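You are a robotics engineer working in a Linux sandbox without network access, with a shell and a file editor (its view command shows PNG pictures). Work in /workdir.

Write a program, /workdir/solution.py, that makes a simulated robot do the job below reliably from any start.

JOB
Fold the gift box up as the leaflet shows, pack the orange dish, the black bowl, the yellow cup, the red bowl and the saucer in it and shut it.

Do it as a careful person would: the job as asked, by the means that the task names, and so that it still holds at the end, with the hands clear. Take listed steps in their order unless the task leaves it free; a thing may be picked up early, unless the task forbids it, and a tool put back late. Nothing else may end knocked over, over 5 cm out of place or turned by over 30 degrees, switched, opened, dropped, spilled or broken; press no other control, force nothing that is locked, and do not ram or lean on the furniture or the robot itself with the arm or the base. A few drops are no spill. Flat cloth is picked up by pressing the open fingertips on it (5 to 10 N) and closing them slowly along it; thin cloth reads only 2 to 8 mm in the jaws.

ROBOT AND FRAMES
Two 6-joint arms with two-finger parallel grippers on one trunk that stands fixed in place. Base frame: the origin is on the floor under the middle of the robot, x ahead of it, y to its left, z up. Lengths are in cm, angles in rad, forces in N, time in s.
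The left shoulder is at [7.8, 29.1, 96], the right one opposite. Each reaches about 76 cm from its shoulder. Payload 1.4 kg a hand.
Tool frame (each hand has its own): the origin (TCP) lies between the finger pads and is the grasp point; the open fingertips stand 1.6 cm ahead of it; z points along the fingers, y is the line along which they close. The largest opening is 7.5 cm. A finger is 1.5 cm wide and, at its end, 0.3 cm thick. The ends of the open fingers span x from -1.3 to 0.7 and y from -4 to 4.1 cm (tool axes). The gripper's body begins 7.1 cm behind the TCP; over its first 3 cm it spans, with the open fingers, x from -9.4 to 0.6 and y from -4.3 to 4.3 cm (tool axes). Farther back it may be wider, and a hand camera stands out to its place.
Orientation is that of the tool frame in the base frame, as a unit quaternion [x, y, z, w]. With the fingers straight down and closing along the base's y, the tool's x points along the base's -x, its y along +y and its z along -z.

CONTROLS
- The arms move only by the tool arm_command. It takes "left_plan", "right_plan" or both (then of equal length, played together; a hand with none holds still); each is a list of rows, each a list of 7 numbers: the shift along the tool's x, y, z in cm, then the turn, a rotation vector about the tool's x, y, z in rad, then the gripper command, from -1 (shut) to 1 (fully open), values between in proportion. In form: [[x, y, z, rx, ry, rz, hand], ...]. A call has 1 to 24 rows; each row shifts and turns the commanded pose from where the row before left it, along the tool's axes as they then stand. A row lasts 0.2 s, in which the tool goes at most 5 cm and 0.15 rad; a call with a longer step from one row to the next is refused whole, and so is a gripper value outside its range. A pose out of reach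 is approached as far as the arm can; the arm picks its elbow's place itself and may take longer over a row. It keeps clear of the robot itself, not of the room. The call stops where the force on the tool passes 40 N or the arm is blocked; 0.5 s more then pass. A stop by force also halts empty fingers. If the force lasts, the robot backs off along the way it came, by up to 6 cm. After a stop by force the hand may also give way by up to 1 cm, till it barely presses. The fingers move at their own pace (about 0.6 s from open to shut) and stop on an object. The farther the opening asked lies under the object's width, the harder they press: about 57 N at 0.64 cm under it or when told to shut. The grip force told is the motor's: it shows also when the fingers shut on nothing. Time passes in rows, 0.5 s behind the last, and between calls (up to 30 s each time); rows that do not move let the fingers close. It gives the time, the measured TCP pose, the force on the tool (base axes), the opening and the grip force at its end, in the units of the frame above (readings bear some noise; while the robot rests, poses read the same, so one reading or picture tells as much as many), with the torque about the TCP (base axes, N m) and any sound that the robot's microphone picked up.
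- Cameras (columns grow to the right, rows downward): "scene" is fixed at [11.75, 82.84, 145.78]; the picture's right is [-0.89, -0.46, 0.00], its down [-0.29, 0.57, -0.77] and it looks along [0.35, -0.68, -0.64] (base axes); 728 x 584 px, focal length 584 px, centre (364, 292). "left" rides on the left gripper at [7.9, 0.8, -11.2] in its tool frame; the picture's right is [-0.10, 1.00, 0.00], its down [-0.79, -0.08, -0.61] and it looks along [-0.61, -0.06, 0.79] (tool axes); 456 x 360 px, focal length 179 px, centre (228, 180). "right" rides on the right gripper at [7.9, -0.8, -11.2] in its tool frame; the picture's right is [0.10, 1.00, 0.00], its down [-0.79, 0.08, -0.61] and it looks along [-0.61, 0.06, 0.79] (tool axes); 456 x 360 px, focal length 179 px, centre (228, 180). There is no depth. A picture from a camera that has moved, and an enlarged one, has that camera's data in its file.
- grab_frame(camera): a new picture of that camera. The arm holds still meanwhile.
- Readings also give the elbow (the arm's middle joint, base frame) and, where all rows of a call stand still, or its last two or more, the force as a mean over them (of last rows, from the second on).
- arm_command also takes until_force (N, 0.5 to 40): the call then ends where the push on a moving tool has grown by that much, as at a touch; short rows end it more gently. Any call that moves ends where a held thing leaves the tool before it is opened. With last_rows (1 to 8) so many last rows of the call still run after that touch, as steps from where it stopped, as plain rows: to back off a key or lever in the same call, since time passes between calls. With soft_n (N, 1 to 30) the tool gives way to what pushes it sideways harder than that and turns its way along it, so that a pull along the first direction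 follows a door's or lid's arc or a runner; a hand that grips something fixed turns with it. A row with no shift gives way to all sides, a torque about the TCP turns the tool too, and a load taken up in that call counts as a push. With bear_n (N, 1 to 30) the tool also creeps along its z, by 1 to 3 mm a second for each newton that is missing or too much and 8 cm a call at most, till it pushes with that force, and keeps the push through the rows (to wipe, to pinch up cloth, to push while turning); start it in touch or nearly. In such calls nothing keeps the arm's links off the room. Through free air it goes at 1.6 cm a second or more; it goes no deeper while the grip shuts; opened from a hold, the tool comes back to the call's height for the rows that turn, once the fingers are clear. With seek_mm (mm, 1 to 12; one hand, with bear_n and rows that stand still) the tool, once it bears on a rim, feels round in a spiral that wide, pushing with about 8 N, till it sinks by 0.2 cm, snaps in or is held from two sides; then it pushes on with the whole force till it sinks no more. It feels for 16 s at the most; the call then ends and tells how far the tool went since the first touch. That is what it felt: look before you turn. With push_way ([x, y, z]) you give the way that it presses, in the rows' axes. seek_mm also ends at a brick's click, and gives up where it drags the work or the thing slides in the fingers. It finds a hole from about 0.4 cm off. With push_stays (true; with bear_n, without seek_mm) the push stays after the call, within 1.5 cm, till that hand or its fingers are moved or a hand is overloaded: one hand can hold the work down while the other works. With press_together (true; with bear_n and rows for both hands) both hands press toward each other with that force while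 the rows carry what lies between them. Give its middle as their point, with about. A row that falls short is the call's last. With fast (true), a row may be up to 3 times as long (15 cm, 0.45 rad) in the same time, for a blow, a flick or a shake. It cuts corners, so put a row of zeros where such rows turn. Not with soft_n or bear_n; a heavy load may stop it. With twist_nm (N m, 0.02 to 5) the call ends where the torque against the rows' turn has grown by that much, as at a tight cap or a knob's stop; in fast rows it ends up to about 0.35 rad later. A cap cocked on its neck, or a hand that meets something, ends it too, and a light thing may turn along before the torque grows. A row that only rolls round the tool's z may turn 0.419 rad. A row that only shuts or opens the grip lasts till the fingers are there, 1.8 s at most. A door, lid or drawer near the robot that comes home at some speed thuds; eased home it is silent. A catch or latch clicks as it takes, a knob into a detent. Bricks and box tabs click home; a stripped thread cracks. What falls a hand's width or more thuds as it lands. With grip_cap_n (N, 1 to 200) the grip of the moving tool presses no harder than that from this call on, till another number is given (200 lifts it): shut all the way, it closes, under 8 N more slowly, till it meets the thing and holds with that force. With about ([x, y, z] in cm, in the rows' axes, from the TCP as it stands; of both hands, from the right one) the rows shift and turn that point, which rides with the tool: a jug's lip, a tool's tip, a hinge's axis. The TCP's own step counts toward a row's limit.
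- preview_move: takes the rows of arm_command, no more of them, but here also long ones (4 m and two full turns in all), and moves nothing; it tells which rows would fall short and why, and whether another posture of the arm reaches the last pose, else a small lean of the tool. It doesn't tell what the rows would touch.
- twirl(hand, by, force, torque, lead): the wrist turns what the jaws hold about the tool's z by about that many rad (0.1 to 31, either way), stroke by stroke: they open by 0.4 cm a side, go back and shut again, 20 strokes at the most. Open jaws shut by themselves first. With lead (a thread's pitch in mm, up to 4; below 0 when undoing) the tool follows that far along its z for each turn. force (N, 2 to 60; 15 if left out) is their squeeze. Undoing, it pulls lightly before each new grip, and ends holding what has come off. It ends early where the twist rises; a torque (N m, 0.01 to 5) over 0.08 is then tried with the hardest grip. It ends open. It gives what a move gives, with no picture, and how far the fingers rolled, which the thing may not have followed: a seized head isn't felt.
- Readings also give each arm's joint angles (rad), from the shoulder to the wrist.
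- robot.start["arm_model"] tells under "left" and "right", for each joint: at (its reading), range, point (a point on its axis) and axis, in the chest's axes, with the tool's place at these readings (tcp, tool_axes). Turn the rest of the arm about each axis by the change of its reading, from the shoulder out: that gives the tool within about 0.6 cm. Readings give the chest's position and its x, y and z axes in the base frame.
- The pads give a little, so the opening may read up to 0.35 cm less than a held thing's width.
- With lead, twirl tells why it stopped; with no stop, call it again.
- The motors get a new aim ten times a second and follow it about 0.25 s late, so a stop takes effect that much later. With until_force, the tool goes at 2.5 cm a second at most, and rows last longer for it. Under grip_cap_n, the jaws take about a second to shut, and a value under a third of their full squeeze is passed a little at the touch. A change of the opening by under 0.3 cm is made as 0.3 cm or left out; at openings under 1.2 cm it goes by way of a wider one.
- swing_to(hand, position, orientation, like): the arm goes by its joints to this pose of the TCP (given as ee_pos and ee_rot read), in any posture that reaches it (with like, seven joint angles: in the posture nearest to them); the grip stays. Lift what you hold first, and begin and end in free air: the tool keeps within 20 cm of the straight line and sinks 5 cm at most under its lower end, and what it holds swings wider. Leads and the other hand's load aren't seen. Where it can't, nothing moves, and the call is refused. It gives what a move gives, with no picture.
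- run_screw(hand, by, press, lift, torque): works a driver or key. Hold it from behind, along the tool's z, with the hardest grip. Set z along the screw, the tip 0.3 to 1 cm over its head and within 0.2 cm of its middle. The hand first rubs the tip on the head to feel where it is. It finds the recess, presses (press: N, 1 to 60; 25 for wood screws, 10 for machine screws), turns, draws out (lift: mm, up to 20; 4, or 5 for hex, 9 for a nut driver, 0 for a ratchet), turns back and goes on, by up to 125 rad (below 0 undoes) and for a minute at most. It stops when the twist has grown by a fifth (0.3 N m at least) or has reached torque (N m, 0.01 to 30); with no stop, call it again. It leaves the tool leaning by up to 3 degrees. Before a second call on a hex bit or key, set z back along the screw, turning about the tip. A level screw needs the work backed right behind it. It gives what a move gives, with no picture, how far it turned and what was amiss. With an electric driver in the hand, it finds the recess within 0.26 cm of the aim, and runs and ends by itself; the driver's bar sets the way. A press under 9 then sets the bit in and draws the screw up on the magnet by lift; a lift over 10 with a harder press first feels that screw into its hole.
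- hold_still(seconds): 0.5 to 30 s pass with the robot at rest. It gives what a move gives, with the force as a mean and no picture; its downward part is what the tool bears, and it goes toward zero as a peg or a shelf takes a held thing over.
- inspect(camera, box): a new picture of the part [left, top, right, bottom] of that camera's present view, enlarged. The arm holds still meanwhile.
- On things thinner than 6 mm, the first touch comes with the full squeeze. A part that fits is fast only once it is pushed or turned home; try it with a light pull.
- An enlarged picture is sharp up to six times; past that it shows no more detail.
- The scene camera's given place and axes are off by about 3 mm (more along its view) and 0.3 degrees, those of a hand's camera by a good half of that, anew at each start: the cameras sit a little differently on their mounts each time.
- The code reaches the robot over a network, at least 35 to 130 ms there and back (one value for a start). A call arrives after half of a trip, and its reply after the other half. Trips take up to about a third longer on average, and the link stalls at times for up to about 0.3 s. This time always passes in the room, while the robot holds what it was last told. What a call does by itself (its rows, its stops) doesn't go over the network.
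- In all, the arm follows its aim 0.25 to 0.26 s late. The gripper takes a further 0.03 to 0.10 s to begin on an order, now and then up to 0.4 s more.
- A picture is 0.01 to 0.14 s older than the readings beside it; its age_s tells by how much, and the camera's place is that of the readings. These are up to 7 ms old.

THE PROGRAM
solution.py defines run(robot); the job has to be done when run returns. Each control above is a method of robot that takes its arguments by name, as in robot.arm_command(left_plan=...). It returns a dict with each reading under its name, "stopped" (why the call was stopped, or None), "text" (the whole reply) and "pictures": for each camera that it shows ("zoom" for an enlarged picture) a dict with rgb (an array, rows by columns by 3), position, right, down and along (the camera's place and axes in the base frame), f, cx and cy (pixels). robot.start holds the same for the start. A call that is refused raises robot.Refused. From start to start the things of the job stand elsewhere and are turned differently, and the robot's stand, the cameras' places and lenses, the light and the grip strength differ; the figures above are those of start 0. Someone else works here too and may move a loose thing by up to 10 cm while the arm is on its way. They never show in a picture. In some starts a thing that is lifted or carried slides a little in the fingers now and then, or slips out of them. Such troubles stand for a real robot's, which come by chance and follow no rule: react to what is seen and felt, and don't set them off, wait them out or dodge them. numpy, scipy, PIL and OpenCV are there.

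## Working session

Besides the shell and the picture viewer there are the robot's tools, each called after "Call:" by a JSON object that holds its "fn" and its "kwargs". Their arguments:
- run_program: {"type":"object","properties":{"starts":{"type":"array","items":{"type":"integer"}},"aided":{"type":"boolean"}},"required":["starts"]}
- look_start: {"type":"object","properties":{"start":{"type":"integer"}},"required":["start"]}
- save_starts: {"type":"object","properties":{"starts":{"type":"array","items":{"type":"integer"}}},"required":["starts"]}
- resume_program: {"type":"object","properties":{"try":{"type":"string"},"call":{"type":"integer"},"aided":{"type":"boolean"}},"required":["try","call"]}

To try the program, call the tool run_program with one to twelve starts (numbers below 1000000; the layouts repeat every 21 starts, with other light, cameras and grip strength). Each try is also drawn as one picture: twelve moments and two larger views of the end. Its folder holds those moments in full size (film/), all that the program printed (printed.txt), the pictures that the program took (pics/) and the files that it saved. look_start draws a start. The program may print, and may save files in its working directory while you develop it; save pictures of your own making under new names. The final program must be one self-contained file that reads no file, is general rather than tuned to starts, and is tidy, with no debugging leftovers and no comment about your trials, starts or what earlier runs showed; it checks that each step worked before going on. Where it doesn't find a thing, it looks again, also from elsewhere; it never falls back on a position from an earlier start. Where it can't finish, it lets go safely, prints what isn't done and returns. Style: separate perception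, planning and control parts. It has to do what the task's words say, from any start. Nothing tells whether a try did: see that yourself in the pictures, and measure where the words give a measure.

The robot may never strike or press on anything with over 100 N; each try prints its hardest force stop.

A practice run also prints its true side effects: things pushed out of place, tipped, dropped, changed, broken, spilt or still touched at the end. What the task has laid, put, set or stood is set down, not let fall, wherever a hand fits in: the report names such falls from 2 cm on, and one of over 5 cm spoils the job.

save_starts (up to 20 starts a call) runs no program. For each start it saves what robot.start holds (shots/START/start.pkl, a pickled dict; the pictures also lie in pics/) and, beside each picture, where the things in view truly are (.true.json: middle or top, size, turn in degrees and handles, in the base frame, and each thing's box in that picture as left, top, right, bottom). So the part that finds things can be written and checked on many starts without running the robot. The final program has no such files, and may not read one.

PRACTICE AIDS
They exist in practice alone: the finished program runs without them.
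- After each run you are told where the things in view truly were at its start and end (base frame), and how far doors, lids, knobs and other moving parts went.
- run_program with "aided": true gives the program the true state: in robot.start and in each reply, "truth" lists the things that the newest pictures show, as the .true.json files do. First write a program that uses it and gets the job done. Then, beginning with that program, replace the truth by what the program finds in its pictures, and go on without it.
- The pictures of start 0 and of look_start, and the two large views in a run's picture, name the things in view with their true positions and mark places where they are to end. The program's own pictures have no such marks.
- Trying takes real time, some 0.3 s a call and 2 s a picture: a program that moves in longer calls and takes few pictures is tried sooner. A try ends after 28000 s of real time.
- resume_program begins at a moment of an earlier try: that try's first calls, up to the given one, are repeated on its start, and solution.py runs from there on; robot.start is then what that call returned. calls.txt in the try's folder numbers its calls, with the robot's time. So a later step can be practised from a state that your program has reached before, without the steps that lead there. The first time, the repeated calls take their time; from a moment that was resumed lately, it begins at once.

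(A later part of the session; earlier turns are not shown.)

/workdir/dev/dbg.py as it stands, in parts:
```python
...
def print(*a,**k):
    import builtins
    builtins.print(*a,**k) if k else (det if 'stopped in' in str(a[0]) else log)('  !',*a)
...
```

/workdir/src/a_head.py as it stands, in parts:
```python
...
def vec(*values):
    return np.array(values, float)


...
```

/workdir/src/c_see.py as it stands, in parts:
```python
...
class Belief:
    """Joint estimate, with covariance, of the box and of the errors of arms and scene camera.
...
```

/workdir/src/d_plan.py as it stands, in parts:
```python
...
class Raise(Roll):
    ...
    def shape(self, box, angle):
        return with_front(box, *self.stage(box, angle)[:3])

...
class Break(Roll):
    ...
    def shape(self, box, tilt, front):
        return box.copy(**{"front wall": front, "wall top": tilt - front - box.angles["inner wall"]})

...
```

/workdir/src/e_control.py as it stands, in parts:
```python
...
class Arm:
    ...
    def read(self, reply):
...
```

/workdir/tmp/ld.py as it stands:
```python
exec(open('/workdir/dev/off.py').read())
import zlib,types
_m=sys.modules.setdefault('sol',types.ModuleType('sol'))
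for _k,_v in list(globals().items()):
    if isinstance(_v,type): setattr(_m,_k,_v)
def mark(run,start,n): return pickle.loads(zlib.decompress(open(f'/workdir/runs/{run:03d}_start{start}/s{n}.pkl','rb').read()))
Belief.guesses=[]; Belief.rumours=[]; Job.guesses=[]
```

```bash
cd /workdir && tail -10 runs/087_start47/log.txt | cut -c1-200; awk '/^## /{f=($2>=630)} f' runs/087_start47/detail.txt | cut -c1-170 | head -90
```

```text
540 Push lid l(-3.0,-1.0,0.0,-0.8) 34s 32,12,-6(e0.3) bw 37 lid -0/-0  
553 Pack od r(2.4,-0.1) 44s 32,12,-6(e0.3)   at [ 3.5 -4.   0.3] want [ 3.7 -3.9] true [ 3.6 -4.5  1.2] tilt 0 
573 Pack bb r(1.0,0.0) 35s 32,12,-6(e0.4)   at [-3.7 -4.   0.3] want [-3.7 -3.8] true [-3.6 -4.5  1.3] tilt 0 
592 Pack yc r(5.5,-0.1) 48s 32,12,-6(e0.3)   at [-3.5  4.5  0.3] want [-3.6  4.7] true [-3.4  4.2  1.4] tilt 0 
614 Pack rb l(3.9,-0.1) 49s 32,12,-6(e0.3)   at [3.3 4.7 0.3] want [3.8 5. ] true [3.4 4.6 1.3] tilt 0 
635 Pack saucer l(1.0,0.7) 42s 32,12,-6(e0.3)   at [-1.4 -1.1  0.3] want [-0.4  0.3] true [-1.1 -1.3  1.1] tilt 0 
657 Park saucer r(0.0,0.2) 44s 32,12,-6(e0.3)   at [ 17.4 -30.5   0. ] want [ 18.4 -30.2] true [ 17.7 -30.6   0.8] tilt 0 
676 Pack saucer r(1.6,0.2) 31s 32,12,-6(e0.4)   at [-0.5 -0.   0.3] want [-0.4  0.3] true [-0.4 -0.5  1.1] tilt 0 
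695 Shut lid l(0.0,-1.0,0.0,-0.6) 69s 32,12,-6(e0.4) bw 87 lid 85/85 flap 73/92  nofit[702, 703]
end 725 t1692 wall 2143
## 635 Pack saucer l(1.0,0.7) None
 638 spot saucer 0.98 [61.4 55.1 74. ] ([61.8, 54.9, 74.8], 0)
 642 spot saucer 0.85 [61.7 55.4 74. ] ([61.8, 54.9, 74.8], 0)
   643 l at [24.8 46.2  1.1] goal [24.9 46.4  1.4] drot [-0.  1. -0.] F [ 0.  0. -4.] o 7.48 0.0  4.8 0.12 W6
 644 spot saucer 0.34 [63.1 55.8 73.7] ([61.8, 54.9, 74.8], 0)
   645 l at [25.9 46.8  0.9] goal [26.3 46.9  1.2] drot [-1.  1.  1.] F [ 2.  1. -2.] o 7.48 0.2  0.7 0.00 W10
   646 l at [26.5 47.   1.2] goal [26.3 46.9  1.2] drot [-0. -0. -0.] F [-0. -0. -0.] o 4.82 18.4  1.2 0.02 W2
 650 look hand sh0.81/88/9 32,12,-6(e0.3) bw 38 flap 73 nw 100 Fw 98
   654 l at [-0.2  0.5  1.8] goal [-0.4  0.3  1.8] drot [-0. -1.  0.] F [-1. -1. -2.] o 4.82 17.3  1.6 0.05 W5
   655 l at [-0.2  0.6  2.1] goal [-0.2  0.5  1.8] drot [-1.  0.  0.] F [-0. -1.  1.] o 6.12 0.1  0.3 0.01 W4
 657 spot saucer 0.98 [30.4 11.1 74.3] ([30.7, 10.9, 75.1], 0)
635 Pack saucer l(1.0,0.7) 42s 32,12,-6(e0.3)   at [-1.4 -1.1  0.3] want [-0.4  0.3] true [-1.1 -1.3  1.1] tilt 0 
## 657 Park saucer r(0.0,0.2) None
 661 spot saucer 1.00 [30.3 11.5 74.3] ([30.7, 10.9, 75.1], 0)
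 664 spot saucer 0.98 [30.1 11.7 74.3] ([30.7, 10.9, 75.1], 0)
   665 r at [-1.6 -0.7  1.5] goal [-1.8 -0.5  1.3] drot [ 0. -1.  0.] F [-0. -0. -1.] o 6.66 0.1  2.7 0.05 W8
 666 spot saucer 1.00 [30.  11.8 74.3] ([30.7, 10.9, 75.1], 0)
   667 r at [-1.8 -0.9  1.7] goal [-1.9 -0.4  1.8] drot [-1.  0.  0.] F [-0.  0.  2.] o 6.68 0.1  0.8 0.02 W5
   668 r at [-1.7 -0.5  1.7] goal [-1.9 -0.4  1.8] drot [ 0. -0.  0.] F [-0. -0.  2.] o 5.28 19.4  0.7 0.01 W6
   673 r at [ 18.  -30.3   1.2] goal [ 18.4 -30.2   1.5] drot [-0.  1.  0.] F [ 0. -0. -3.] o 5.28 19.6  1.6 0.03 W5
   674 r at [ 17.9 -30.4   0.9] goal [ 18.  -30.3   1.2] drot [-0.  1. -0.] F [ 0.  0. -2.] o 6.88 0.0  0.5 0.02 W4
 676 spot saucer 1.00 [ 46.  -20.1  74. ] ([46.3, -20.3, 74.8], 0)
657 Park saucer r(0.0,0.2) 44s 32,12,-6(e0.3)   at [ 17.4 -30.5   0. ] want [ 18.4 -30.2] true [ 17.7 -30.6   0.8] tilt 0 
## 676 Pack saucer r(1.6,0.2) None
 678 spot saucer 1.00 [ 46.  -20.1  74. ] ([46.3, -20.3, 74.8], 0)
 680 spot saucer 0.98 [ 46.  -20.1  74. ] ([46.3, -20.3, 74.8], 0)
   681 r at [ 16.9 -30.5   0.9] goal [ 17.4 -30.4   1.3] drot [-0.  1.  0.] F [ 0. -0. -2.] o 7.48 0.0  1.6 0.03 W6
 682 spot saucer 0.97 [ 46.5 -20.1  73.7] ([46.3, -20.3, 74.8], 0)
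   683 r at [ 17.9 -30.5   1.5] goal [ 17.9 -30.4   1.2] drot [ 0.  0. -0.] F [ 1.  0. -3.] o 7.48 0.1  0.9 0.02 W2
   684 r at [ 18.  -30.4   1.3] goal [ 17.9 -30.4   1.2] drot [-0. -0.  0.] F [ 0.  0. -1.] o 5.28 19.1  1.0 0.01 W3
  687 RESYNC r [  2. -19.  32. -14.  -6.   1.]
 688 look hand sh0.90/52/3 32,12,-6(e0.4) bw 38 flap 73 nw 100 Fw 98
   692 r at [-0.6  0.4  1.9] goal [-0.4  0.3  1.8] drot [0. 0. 0.] F [ 0. -0. -3.] o 5.28 19.1  2.5 0.05 W4
   693 r at [-0.6  0.2  2. ] goal [-0.6  0.4  1.9] drot [-1.  0. -0.] F [ 0.  1. -3.] o 6.08 0.0  0.5 0.01 W3
 695 spot saucer 1.00 [31.4 12.1 74.3] ([31.5, 11.6, 75.1], 0)
676 Pack saucer r(1.6,0.2) 31s 32,12,-6(e0.4)   at [-0.5 -0.   0.3] want [-0.4  0.3] true [-0.4 -0.5  1.1] tilt 0 
## 695 Shut lid l(0.0,-1.0,0.0,-0.6) ((3.5, -8.33), array([0., 0., 0.]), 3.141592653589793)
 698 look hand sh0.90/86/2 32,12,-6(e0.3) bw 38 flap 73/75 nw 100 Fw 98
   700 r at [ 3.3 -8.4  3.4] goal [ 3.5 -8.3  3.4] drot [-0.  0. -0.] F [ 0.  0. -8.] o 0.88 50.0  3.4 0.06 W13
 702 NOFIT hand sh0.65/82/2 32,12,-6(e0.4) bw 38 flap 73/75 nw 100 Fw 98/100
 703 NOFIT scene sh0.81/21/0 32,12,-6(e0.4) bw 38 flap 73/75 nw 100 Fw 98/100
 704 look hand sh0.80/45/0 32,12,-6(e0.4) bw 38 flap 73/75 nw 100 Fw 98/100
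   708 l at [ 0.2  2.3 17.4] goal [-0.   2.8 16.9] drot [-1. -0. -0.] F [-0. -0. -1.] o 0.0 9.4  1.0 0.03 W4
   709 r at [ 3.7 -8.8  3.4] goal [ 3.5 -8.8  3.5] drot [-0. -0. -0.] F [-0. -1. -2.] o 2.14 2.1  2.8 0.08 W5
   710 l at [ 0.2 -1.2  9.9] goal [-0.  -1.2  9.7] drot [-1. -0. -0.] F [-0. -1. -3.] o 0.0 9.4  1.2 0.04 W3
   711 l at [ 0.1 -0.9  9.5] goal [-0.  -1.2  9.7] drot [0. 0. 0.] F [-0. -1. -3.] o 0.0 9.6  1.3 0.05 W2
   712 r at [ 3.5 -8.9  3.1] goal [ 3.5 -8.8  3.5] drot [-0.  0.  0.] F [-0.  0. -2.] o 1.72 0.0  1.3 0.04 W6
   713 l at [ 0.  -1.1  8.9] goal [-0.  -1.5  9. ] drot [1. 0. 0.] F [ 0. -2. -5.] o 0.0 9.8  1.4 0.03 W3
   714 l at [ 0.  -1.3  8.4] goal [ 0.  -1.7  8.2] drot [1. 0. 0.] F [ 0. -3. -6.] o 0.0 9.3  1.6 0.03 W6
   715 l at [ 0.1 -1.5  7.4] goal [-0.  -1.9  7.4] drot [1. 0. 0.] F [-0. -3. -6.] o 0.0 9.7  1.4 0.03 W6
   716 l at [ 0.1 -1.5  7.4] goal [-0.  -1.9  7.4] drot [1. 0. 0.] F [-0. -2. -6.] o 0.0 9.2  0.6 0.03 W4
   717 r at [  3.7 -14.9   9.9] goal [  3.5 -15.2   9.8] drot [ 0. -0. -0.] F [-0. -1.  0.] o 2.52 0.1  0.7 0.01 W5
   718 l at [ 0.  -1.5  6.3] goal [ 0.  -2.2  5.5] drot [1. 0. 0.] F [  1.  -4. -10.] o 0.0 9.6  2.6 0.05 W14
   719 l at [ 0.  -1.6  6.3] goal [ 0.  -2.2  5.5] drot [1. 0. 0.] F [  1.  -4. -14.] o 0.0 9.3  3.7 0.09 W17
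 723 look hand sh0.88/36/9 32,12,-6(e0.4) flap 73/92 nw 100 Fw 98/99
695 Shut lid l(0.0,-1.0,0.0,-0.6) 69s 32,12,-6(e0.4) bw 87 lid 85/85 flap 73/92  nofit[702, 703]
end 725 t1692 wall 2143
```

```bash
cd /workdir && tail -14 runs/087_start45/log.txt | cut -c1-200; awk '/^## /{f=($2>=700 && $2<800)} f' runs/087_start45/detail.txt | cut -c1-170 | head -100
```

```text
664 Pack yc r(0.8,0.0) 29s 44,1,-1(e1.2)   at [-4.1 -4.1  0.3] want [-3.6 -3.7] true [-4.2 -5.2  1.4] tilt 0 
682 Pack rb l(3.9,0.0) 45s 44,1,-1(e1.2)   at [3.8 5.3 0.3] want [3.8 5. ] true [3.8 4.2 1.3] tilt 0 
705 Pack saucer l(4.7,0.4) 38s 44,1,-1(e1.2)   at [-0.2  0.8  0.3] want [-0.   0.5] true [-0.2 -0.1  1.1] tilt 0 
  ! shut the lid: the box isn't as planned
725 Shut lid l(0.0,-1.0,0.0,-0.8) 35s 44,-4,0(e3.6) bw 38 lid 0/-0  nofit[732, 733, 734, 735]
737 Shut lid l(0.0,-1.0,0.0,-0.6) 29s 44,-4,0(e1.0) bw 38 lid -0/-0 flap 79/68  nofit[739, 744, 745, 746]
755 Push lid l(0.0,-1.0,0.0,-0.6) 39s 43,-2,2(e1.4) bw 38 lid 3/-0  
  ! shut the lid: the box isn't as planned
770 Shut lid l(-3.0,-1.0,0.0,-0.8) 30s 44,-7,3(e3.5) bw 39 lid 1/-0  nofit[776, 777, 778, 779]
781 Slide box r(3.1) 18s 44,-7,3(e3.9)  want [ 44. -12.   0.] yaw/2.0 nofit[784, 791]
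792 Shut lid l(-3.0,-1.0,0.0,-0.6) 120s 44,-5,4(e0.5) bw 25/29 lid 3±3/-2  nofit[794, 800, 801, 802, 821]
830 Push lid l(-3.0,-1.0,0.0,-0.6) 39s 44,-4,5(e0.8) bw 43 lid -2/-0  
844 Shut lid l(0.0,-1.0,-0.2,-0.6) 62s 43,-4,5(e0.7) bw 88 lid 90/92 flap 73/87  
end 870 t2108 wall 2609
## 705 Pack saucer l(4.7,0.4) None
 708 spot saucer 1.00 [61.5 35.1 74. ] ([62.0, 33.7, 74.8], 0)
 711 spot saucer 0.99 [61.4 35.  74. ] ([62.0, 33.7, 74.8], 0)
   712 l at [17.  34.1  1.2] goal [17.2 34.2  1.4] drot [0. 1. 0.] F [-0. -0. -3.] o 7.5 0.3  3.7 0.09 W8
 713 spot saucer 0.98 [62.1 34.8 73.8] ([62.0, 33.7, 74.8], 0)
   714 l at [17.8 33.9  1.4] goal [17.9 34.   1.3] drot [0. 0. 0.] F [-1.  0.  2.] o 7.5 0.0  0.9 0.02 W9
   715 l at [17.9 34.   1.4] goal [17.9 34.   1.3] drot [0. 0. 0.] F [ 1.  0. -3.] o 5.17 15.3  0.9 0.02 W8
 719 look hand sh0.85/81/4 44,1,-1(e1.2) bw 38 flap 78 nw 99 Fw 93
   722 l at [-0.2  0.5  2. ] goal [0.  0.5 1.8] drot [0. 0. 0.] F [ 0. -0. -3.] o 5.15 16.8  2.9 0.08 W6
   723 l at [-0.5  0.6  1.7] goal [-0.2  0.5  2. ] drot [0. 0. 0.] F [-0.  0.  0.] o 6.05 0.1  0.6 0.01 W6
 725 spot saucer 0.98 [43.6  1.8 74.3] ([43.6, 0.9, 75.1], 0)
705 Pack saucer l(4.7,0.4) 38s 44,1,-1(e1.2)   at [-0.2  0.8  0.3] want [-0.   0.5] true [-0.2 -0.1  1.1] tilt 0 
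## 725 Shut lid l(0.0,-1.0,0.0,-0.8) ((3.5, -8.33), array([0., 0., 0.]), 3.141592653589793)
  727 RESYNC r [ -2. -20.  39.  -6.   7.   5.]
 728 look hand sh0.81/78/4 44,1,-1(e1.2) bw 38 flap 78 nw 99 Fw 93
   730 r at [ 3.2 -8.4  3.4] goal [ 3.5 -8.3  3.4] drot [-1.  0.  0.] F [ 0.  0. -6.] o 0.88 54.9  3.5 0.03 W10
 732 NOFIT hand sh0.58/39/5 44,1,-1(e1.1) bw 38 flap 78/76 nw 99/96 Fw 93/97
 733 NOFIT scene sh0.39/72/11 44,1,-1(e1.1) bw 38 flap 78/76 nw 99/96 Fw 93/97
 734 NOFIT hand sh0.65/37/4 44,1,-1(e1.1) bw 38 flap 78/76 nw 99/96 Fw 93/97
 734 NOFIT hand sh0.60/61/1 44,1,-1(e1.1) bw 38 flap 78/76 nw 99/96 Fw 93/97
 734 look scene sh0.94/152/1 44,-4,0(e3.6) bw 38 flap 79/76 nw 99/96 Fw 93/97
 735 NOFIT hand sh0.20/10/0 44,-4,0(e3.6) bw 38 flap 79/76 nw 99/96 Fw 93/97
  ! shut the lid: the box isn't as planned
  737 RESYNC r [  2.  -7.  13. -25.   5.   4.]
725 Shut lid l(0.0,-1.0,0.0,-0.8) 35s 44,-4,0(e3.6) bw 38 lid 0/-0  nofit[732, 733, 734, 735]
## 737 Shut lid l(0.0,-1.0,0.0,-0.6) ((3.5, -8.33), array([0., 0., 0.]), 3.141592653589793)
 739 NOFIT hand sh0.34/32/10 44,-4,0(e3.6) bw 38 flap 79/76 nw 99 Fw 93/97
 740 look scene sh0.92/160/1 44,-4,0(e3.6) bw 38 flap 79/76 nw 99 Fw 93/97
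   742 r at [ 3.2 -8.8  0.6] goal [ 3.5 -8.3  3.4] drot [-1.  1.  0.] F [-0.  0.  0.] o 0.0 42.1  0.8 0.02 W8
 744 NOFIT hand sh0.56/114/22 44,-4,0(e0.8) bw 38 flap 79/73 nw 99/96 Fw 93/97
 745 NOFIT scene sh0.42/74/0 44,-4,0(e0.9) bw 38 flap 79/33 nw 99/96 Fw 93/97
 746 NOFIT hand sh0.64/21/8 44,-4,0(e0.9) bw 38 flap 79/33 nw 99/96 Fw 93/97
 746 NOFIT hand sh0.64/89/3 44,-4,0(e0.9) bw 38 flap 79/33 nw 99/96 Fw 93/97
 746 NOFIT scene sh0.69/137/1 44,-4,0(e0.9) bw 38 flap 79/33 nw 99/96 Fw 93/97
 746 NOFIT hand sh0.67/20/2 44,-4,0(e0.9) bw 38 flap 79/33 nw 99/96 Fw 93/97
  747 RESYNC l [  37.    7.    8.  -23. -131.   32.]
   748 STOP row 3 (left hand): the held thing left the tool; th
  ! shut the lid: stopped in row 3 (left hand): the held thing left the tool; the commanded pose is now the measured one
737 Shut lid l(0.0,-1.0,0.0,-0.6) 29s 44,-4,0(e1.0) bw 38 lid -0/-0 flap 79/68  nofit[739, 744, 745, 746]
 751 look hand sh0.77/49/3 43,-2,2(e1.4) bw 26±3 flap 79±15/68 nw 99/96 Fw 93/97
 752 NOFIT scene sh0.56/42/4 43,-2,2(e1.4) bw 26±3 flap 79±15/68 nw 99/96 Fw 93/97
 755 look hand sh0.84/162/3 44,-2,2(e1.3) bw 26/25 flap 73±5/68 nw 98/96 Fw 93
## 755 Push lid l(0.0,-1.0,0.0,-0.6) ((-4, -8.33), array([0., 0., 0.]), 3.141592653589793)
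 757 look hand sh0.73/100/1 44,-2,2(e1.3) bw 26/25 flap 73±5 nw 98 Fw 93
   760 r at [-4.2 -8.5  3.5] goal [-4.  -8.3  3.4] drot [-0.  0. -0.] F [ 0.  0. -7.] o 0.88 54.7  2.7 0.03 W11
 762 look hand sh0.78/136/8 44,-2,2(e1.2) bw 26 flap 72±3/68 nw 99/96 Fw 93/97
   766 l at [-0.4  6.2 18.3] goal [-0.   6.7 18.2] drot [-1.  0. -1.] F [ 0. -0.  0.] o 0.0 0.1  0.8 0.01 W7
   768 l at [-0.2 25.7 17. ] goal [ 0.  25.9 17.1] drot [0. 0. 0.] F [0. 1. 1.] o 0.0 0.0  0.9 0.02 W3
 770 look hand sh0.76/127/3 43,-2,2(e1.4) bw 38 flap 72/68 nw 99/96 Fw 93/97
755 Push lid l(0.0,-1.0,0.0,-0.6) 39s 43,-2,2(e1.4) bw 38 lid 3/-0  
## 770 Shut lid l(-3.0,-1.0,0.0,-0.8) ((0, -8.33), array([0., 0., 0.]), 3.141592653589793)
 772 look hand sh0.78/80/1 43,-2,2(e1.2) bw 39 flap 73/68 nw 99 Fw 93/97
   774 r at [ 0.2 -8.4  3.6] goal [ 0.  -8.3  3.4] drot [-0. -1. -0.] F [-0.  0. -8.] o 0.87 55.3  3.3 0.04 W12
 776 NOFIT hand sh0.66/67/2 43,-2,2(e1.0) bw 39 flap 73/68 nw 99/96 Fw 93
 777 NOFIT scene sh0.37/65/2 43,-2,2(e1.0) bw 39 flap 73/68 nw 99/96 Fw 93
 778 NOFIT hand sh0.65/46/1 43,-2,2(e1.0) bw 39 flap 73/68 nw 99/96 Fw 93
 778 NOFIT hand sh0.71/72/0 43,-2,2(e1.0) bw 39 flap 73/68 nw 99/96 Fw 93
 778 look scene sh0.93/147/2 44,-7,3(e3.6) bw 39 flap 73/68 nw 98/96 Fw 93
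 779 NOFIT hand sh0.27/17/0 44,-7,3(e3.6) bw 39 flap 73/68 nw 98/96 Fw 93
  ! shut the lid: the box isn't as planned
770 Shut lid l(-3.0,-1.0,0.0,-0.8) 30s 44,-7,3(e3.5) bw 39 lid 1/-0  nofit[776, 777, 778, 779]
## 781 Slide box r(3.1) None
 784 NOFIT hand sh0.33/45/4 44,-7,3(e3.5) bw 39/39 flap 73 nw 98 Fw 93
 785 look scene sh0.90/147/1 44,-7,3(e3.5) bw 40/39 flap 74 nw 98 Fw 93
   787 r at [-3.7 -8.3  2.9] goal [-4.  -8.3  3.4] drot [-0. -0. -0.] F [-1. -0. -3.] o 0.0 39.2  0.8 0.01 W3
   788 r at [ -5.  -13.3   2.8] goal [ -4.6 -13.1   3.4] drot [-0.  1.  0.] F [-0. -1. -3.] o 0.0 38.6  0.6 0.03 W6
   789 r at [ -4.8 -13.2   2.9] goal [ -4.3 -12.9   3.4] drot [-0.  1.  0.] F [ 0. -1. -0.] o 0.0 39.4  0.6 0.02 W2
 791 NOFIT hand sh0.36/44/18 44,-12,0(e8.5) bw 40 flap 74/68 nw 98 Fw 93
 792 look scene sh0.92/166/24 44,-7,3(e3.9) bw 40 flap 74/68 nw 98 Fw 94
781 Slide box r(3.1) 18s 44,-7,3(e3.9)  want [ 44. -12.   0.] yaw/2.0 nofit[784, 791]
## 792 Shut lid l(-3.0,-1.0,0.0,-0.6) ((3.5, -8.33), array([0., 0., 0.]), 3.141592653589793)
 794 NOFIT hand sh0.36/34/3 44,-7,3(e3.9) bw 40/39 flap 74 nw 98 Fw 94
 795 look scene sh0.90/154/0 44,-7,3(e3.9) bw 40/39 flap 75 nw 98 Fw 94
   798 r at [ 3.  -8.5  0.8] goal [ 3.5 -8.3  3.4] drot [-0.  1. -0.] F [ 1. -0.  4.] o 0.0 42.0  0.7 0.01 W6
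 800 NOFIT hand sh0.54/98/6 44,-7,3(e0.9) bw 40 flap 75/98 nw 98/96 Fw 94/97
 801 NOFIT scene sh0.36/62/0 44,-7,3(e0.9) bw 40 flap 75/92 nw 98/96 Fw 94/97
 802 NOFIT hand sh0.44/19/0 44,-7,3(e0.9) bw 40 flap 75/92 nw 98/96 Fw 94/97
 802 NOFIT hand sh0.60/102/1 44,-7,3(e0.9) bw 40 flap 75/92 nw 98/96 Fw 94/97
 802 NOFIT scene sh0.72/143/1 44,-7,3(e0.9) bw 40 flap 75/92 nw 98/96 Fw 94/97
 802 NOFIT hand sh0.57/16/1 44,-7,3(e0.9) bw 40 flap 75/92 nw 98/96 Fw 94/97
   805 l at [-3.2  2.5 17.2] goal [-3.   2.8 16.9] drot [-2.  0. -0.] F [-0.  1.  0.] o 0.0 0.0  1.0 0.02 W11
   806 r at [ 3.5 -9.5  2. ] goal [ 3.5 -8.8  3.5] drot [-2. -1.  0.] F [-0.  0.  0.] o 2.11 0.2  0.7 0.01 W9
   807 l at [-3.1 -1.1  9.6] goal [-3.  -1.2  9.7] drot [-0.  0.  0.] F [-0.  0. -1.] o 0.0 0.2  1.1 0.02 W5
   808 l at [-3.1 -0.8  9.2] goal [-3.  -1.2  9.7] drot [1. 1. 0.] F [-0. -0. -1.] o 0.0 0.1  1.5 0.04 W2
   809 r at [ 2.9 -9.4  2.4] goal [ 3.5 -8.8  3.5] drot [-1.  1. -0.] F [ 0. -0.  2.] o 1.8 0.0  1.3 0.03 W2
   810 l at [-3.5 -0.7  7.9] goal [-3.  -1.5  9. ] drot [2. 1. 0.] F [ 0. -0. -2.] o 0.0 0.1  1.2 0.02 W5
   811 l at [-3.4 -0.9  7.1] goal [-3.  -1.7  8.2] drot [2. 1. 0.] F [ 0. -0. -2.] o 0.0 0.0  1.1 0.01 W3
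   812 l at [-3.4 -1.3  6.4] goal [-3.  -1.9  7.4] drot [2. 1. 0.] F [ 0. -0. -2.] o 0.0 0.0  1.3 0.02 W3
   813 l at [-3.3 -1.2  6.3] goal [-3.  -1.9  7.4] drot [2. 1. 0.] F [ 0.  0. -2.] o 0.0 0.1  0.1 0.02 W2
   814 r at [  3.1 -15.2   9.4] goal [  3.5 -15.2   9.8] drot [-0.  1. -0.] F [ 0. -1.  2.] o 2.5 0.0  0.3 0.01 W7
   815 l at [-4.  -0.6  3.4] goal [-3.  -2.1  5.5] drot [4. 2. 0.] F [ 0.  0. -2.] o 0.0 0.1  1.6 0.03 W3
   816 l at [-4.   0.2  2.6] goal [-3.  -2.1  5.5] drot [7. 2. 1.] F [-0.  0. -3.] o 0.0 0.0  1.2 0.03 W3
 820 look hand sh0.86/152/72 44,-5,5(e0.2) bw 26/29 flap 75 nw 98 Fw 94
 821 NOFIT scene sh0.51/45/4 44,-5,5(e0.2) bw 26/29 flap 75 nw 98 Fw 94
 825 look hand sh0.73/96/4 44,-5,5(e0.3) bw 90/29 lid 90/-2 flap 75/70 nw 98/96 Fw 94/97
 827 look hand sh0.73/60/2 44,-5,5(e0.4) bw 90/29 flap 75 nw 98/96 Fw 94
 830 look hand sh0.86/184/31 44,-5,4(e0.5) bw 25/29 lid 3±3/-2 flap 75/70 nw 98/96 Fw 94/97
792 Shut lid l(-3.0,-1.0,0.0,-0.6) 120s 44,-5,4(e0.5) bw 25/29 lid 3±3/-2  nofit[794, 800, 801, 802, 821]
```

View /workdir/runs/087_start45/o0740.jpg

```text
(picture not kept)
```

```bash
cd /workdir && cat > tmp/sc.py <<'E'
exec(open('/workdir/tmp/ld.py').read())
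d=f'/workdir/runs/{int(sys.argv[1]):03d}_start{sys.argv[2]}'
last=None
for f in sorted(glob.glob(d+'/v*.pkl')):
    (m0,c0),vd,png,fresh,m1,locked,cont=pickle.loads(zlib.decompress(open(f,'rb').read()))
    s=m1[Belief.SCENE]; t=fresh.get('gift box',{}).get('centre',[0,0])
    if last is None or np.abs((s-last)*vec(1,1,1,100,100,100)).max()>0.25:
        print(f[-9:],'scene' if vd['hidden'].shape[0]>500 else 'hand ',s[:3].round(2),(s[3:]*100).round(2),'sd',(np.sqrt(np.diag(c0)[48:54])*vec(1,1,1,100,100,100)).round(2),'err',(m1[54:56]-t[:2]).round(1)); last=s
E
python3 tmp/sc.py 87 45; grep "scene" runs/087_start45/detail.txt | cut -c1-100 | head -60
```

```text
v0000.pkl hand  [-0.12 -0.82  0.16] [-2.2  -0.17 -0.48] sd [0.32 0.33 0.31 0.36 0.29 0.48] err [0.1 1.3]
 0 look scene sh0.75/68/1 51,0,5(e5.6) 
 28 NOFIT scene sh0.23/56/1 51,-5,6(e0.9) ns 16/16
 48 NOFIT scene sh0.32/86/6 51,-3,4(e0.8) ns 20±4/12
 151 NOFIT scene sh0.39/91/48 44,11,20(e1.4) iw 13 ns 62/64 fs 10±4/9
 166 NOFIT scene sh0.38/88/54 43,11,20(e1.4) iw 13 ns 62/64 fs 21±5/16
 211 NOFIT scene sh0.51/76/22 39,10,16(e1.1) iw 13 ns 76/79 fs 82/84
 224 NOFIT scene sh0.57/120/20 39,11,17(e1.2) iw 14 ns 81/84 fs 82/84
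 253 NOFIT scene sh0.31/50/18 40,11,18(e1.3) iw 14/12 fs 82
 288 NOFIT scene sh0.37/61/1 44,1,1(e1.2) iw 14 fs 82/83
 305 NOFIT scene sh0.39/73/6 44,1,1(e0.9) iw 14/12 fs 82
 324 NOFIT scene sh0.41/87/3 43,1,3(e1.3) iw 14/12 fs 83/85
 449 NOFIT scene sh0.38/67/36 51,-12,20(e1.1) nw 22±4/20
 519 NOFIT scene sh0.10/18/1 47,-12,30(e1.3) Fw 22±4/22
 530 NOFIT scene sh0.09/20/4 47,-12,30(e1.3) Fw 64/64
 542 NOFIT scene sh0.12/21/1 47,-12,30(e1.0) Fw 93/98
 614 NOFIT scene sh0.35/67/7 44,1,-1(e1.3) bw 38±3 flap 81/76 nw 99/96 Fw 93/97
 733 NOFIT scene sh0.39/72/11 44,1,-1(e1.1) bw 38 flap 78/76 nw 99/96 Fw 93/97
 734 look scene sh0.94/152/1 44,-4,0(e3.6) bw 38 flap 79/76 nw 99/96 Fw 93/97
 740 look scene sh0.92/160/1 44,-4,0(e3.6) bw 38 flap 79/76 nw 99 Fw 93/97
 745 NOFIT scene sh0.42/74/0 44,-4,0(e0.9) bw 38 flap 79/33 nw 99/96 Fw 93/97
 746 NOFIT scene sh0.69/137/1 44,-4,0(e0.9) bw 38 flap 79/33 nw 99/96 Fw 93/97
 752 NOFIT scene sh0.56/42/4 43,-2,2(e1.4) bw 26±3 flap 79±15/68 nw 99/96 Fw 93/97
 777 NOFIT scene sh0.37/65/2 43,-2,2(e1.0) bw 39 flap 73/68 nw 99/96 Fw 93
 778 look scene sh0.93/147/2 44,-7,3(e3.6) bw 39 flap 73/68 nw 98/96 Fw 93
 785 look scene sh0.90/147/1 44,-7,3(e3.5) bw 40/39 flap 74 nw 98 Fw 93
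 792 look scene sh0.92/166/24 44,-7,3(e3.9) bw 40 flap 74/68 nw 98 Fw 94
 795 look scene sh0.90/154/0 44,-7,3(e3.9) bw 40/39 flap 75 nw 98 Fw 94
 801 NOFIT scene sh0.36/62/0 44,-7,3(e0.9) bw 40 flap 75/92 nw 98/96 Fw 94/97
 802 NOFIT scene sh0.72/143/1 44,-7,3(e0.9) bw 40 flap 75/92 nw 98/96 Fw 94/97
 821 NOFIT scene sh0.51/45/4 44,-5,5(e0.2) bw 26/29 flap 75 nw 98 Fw 94
```

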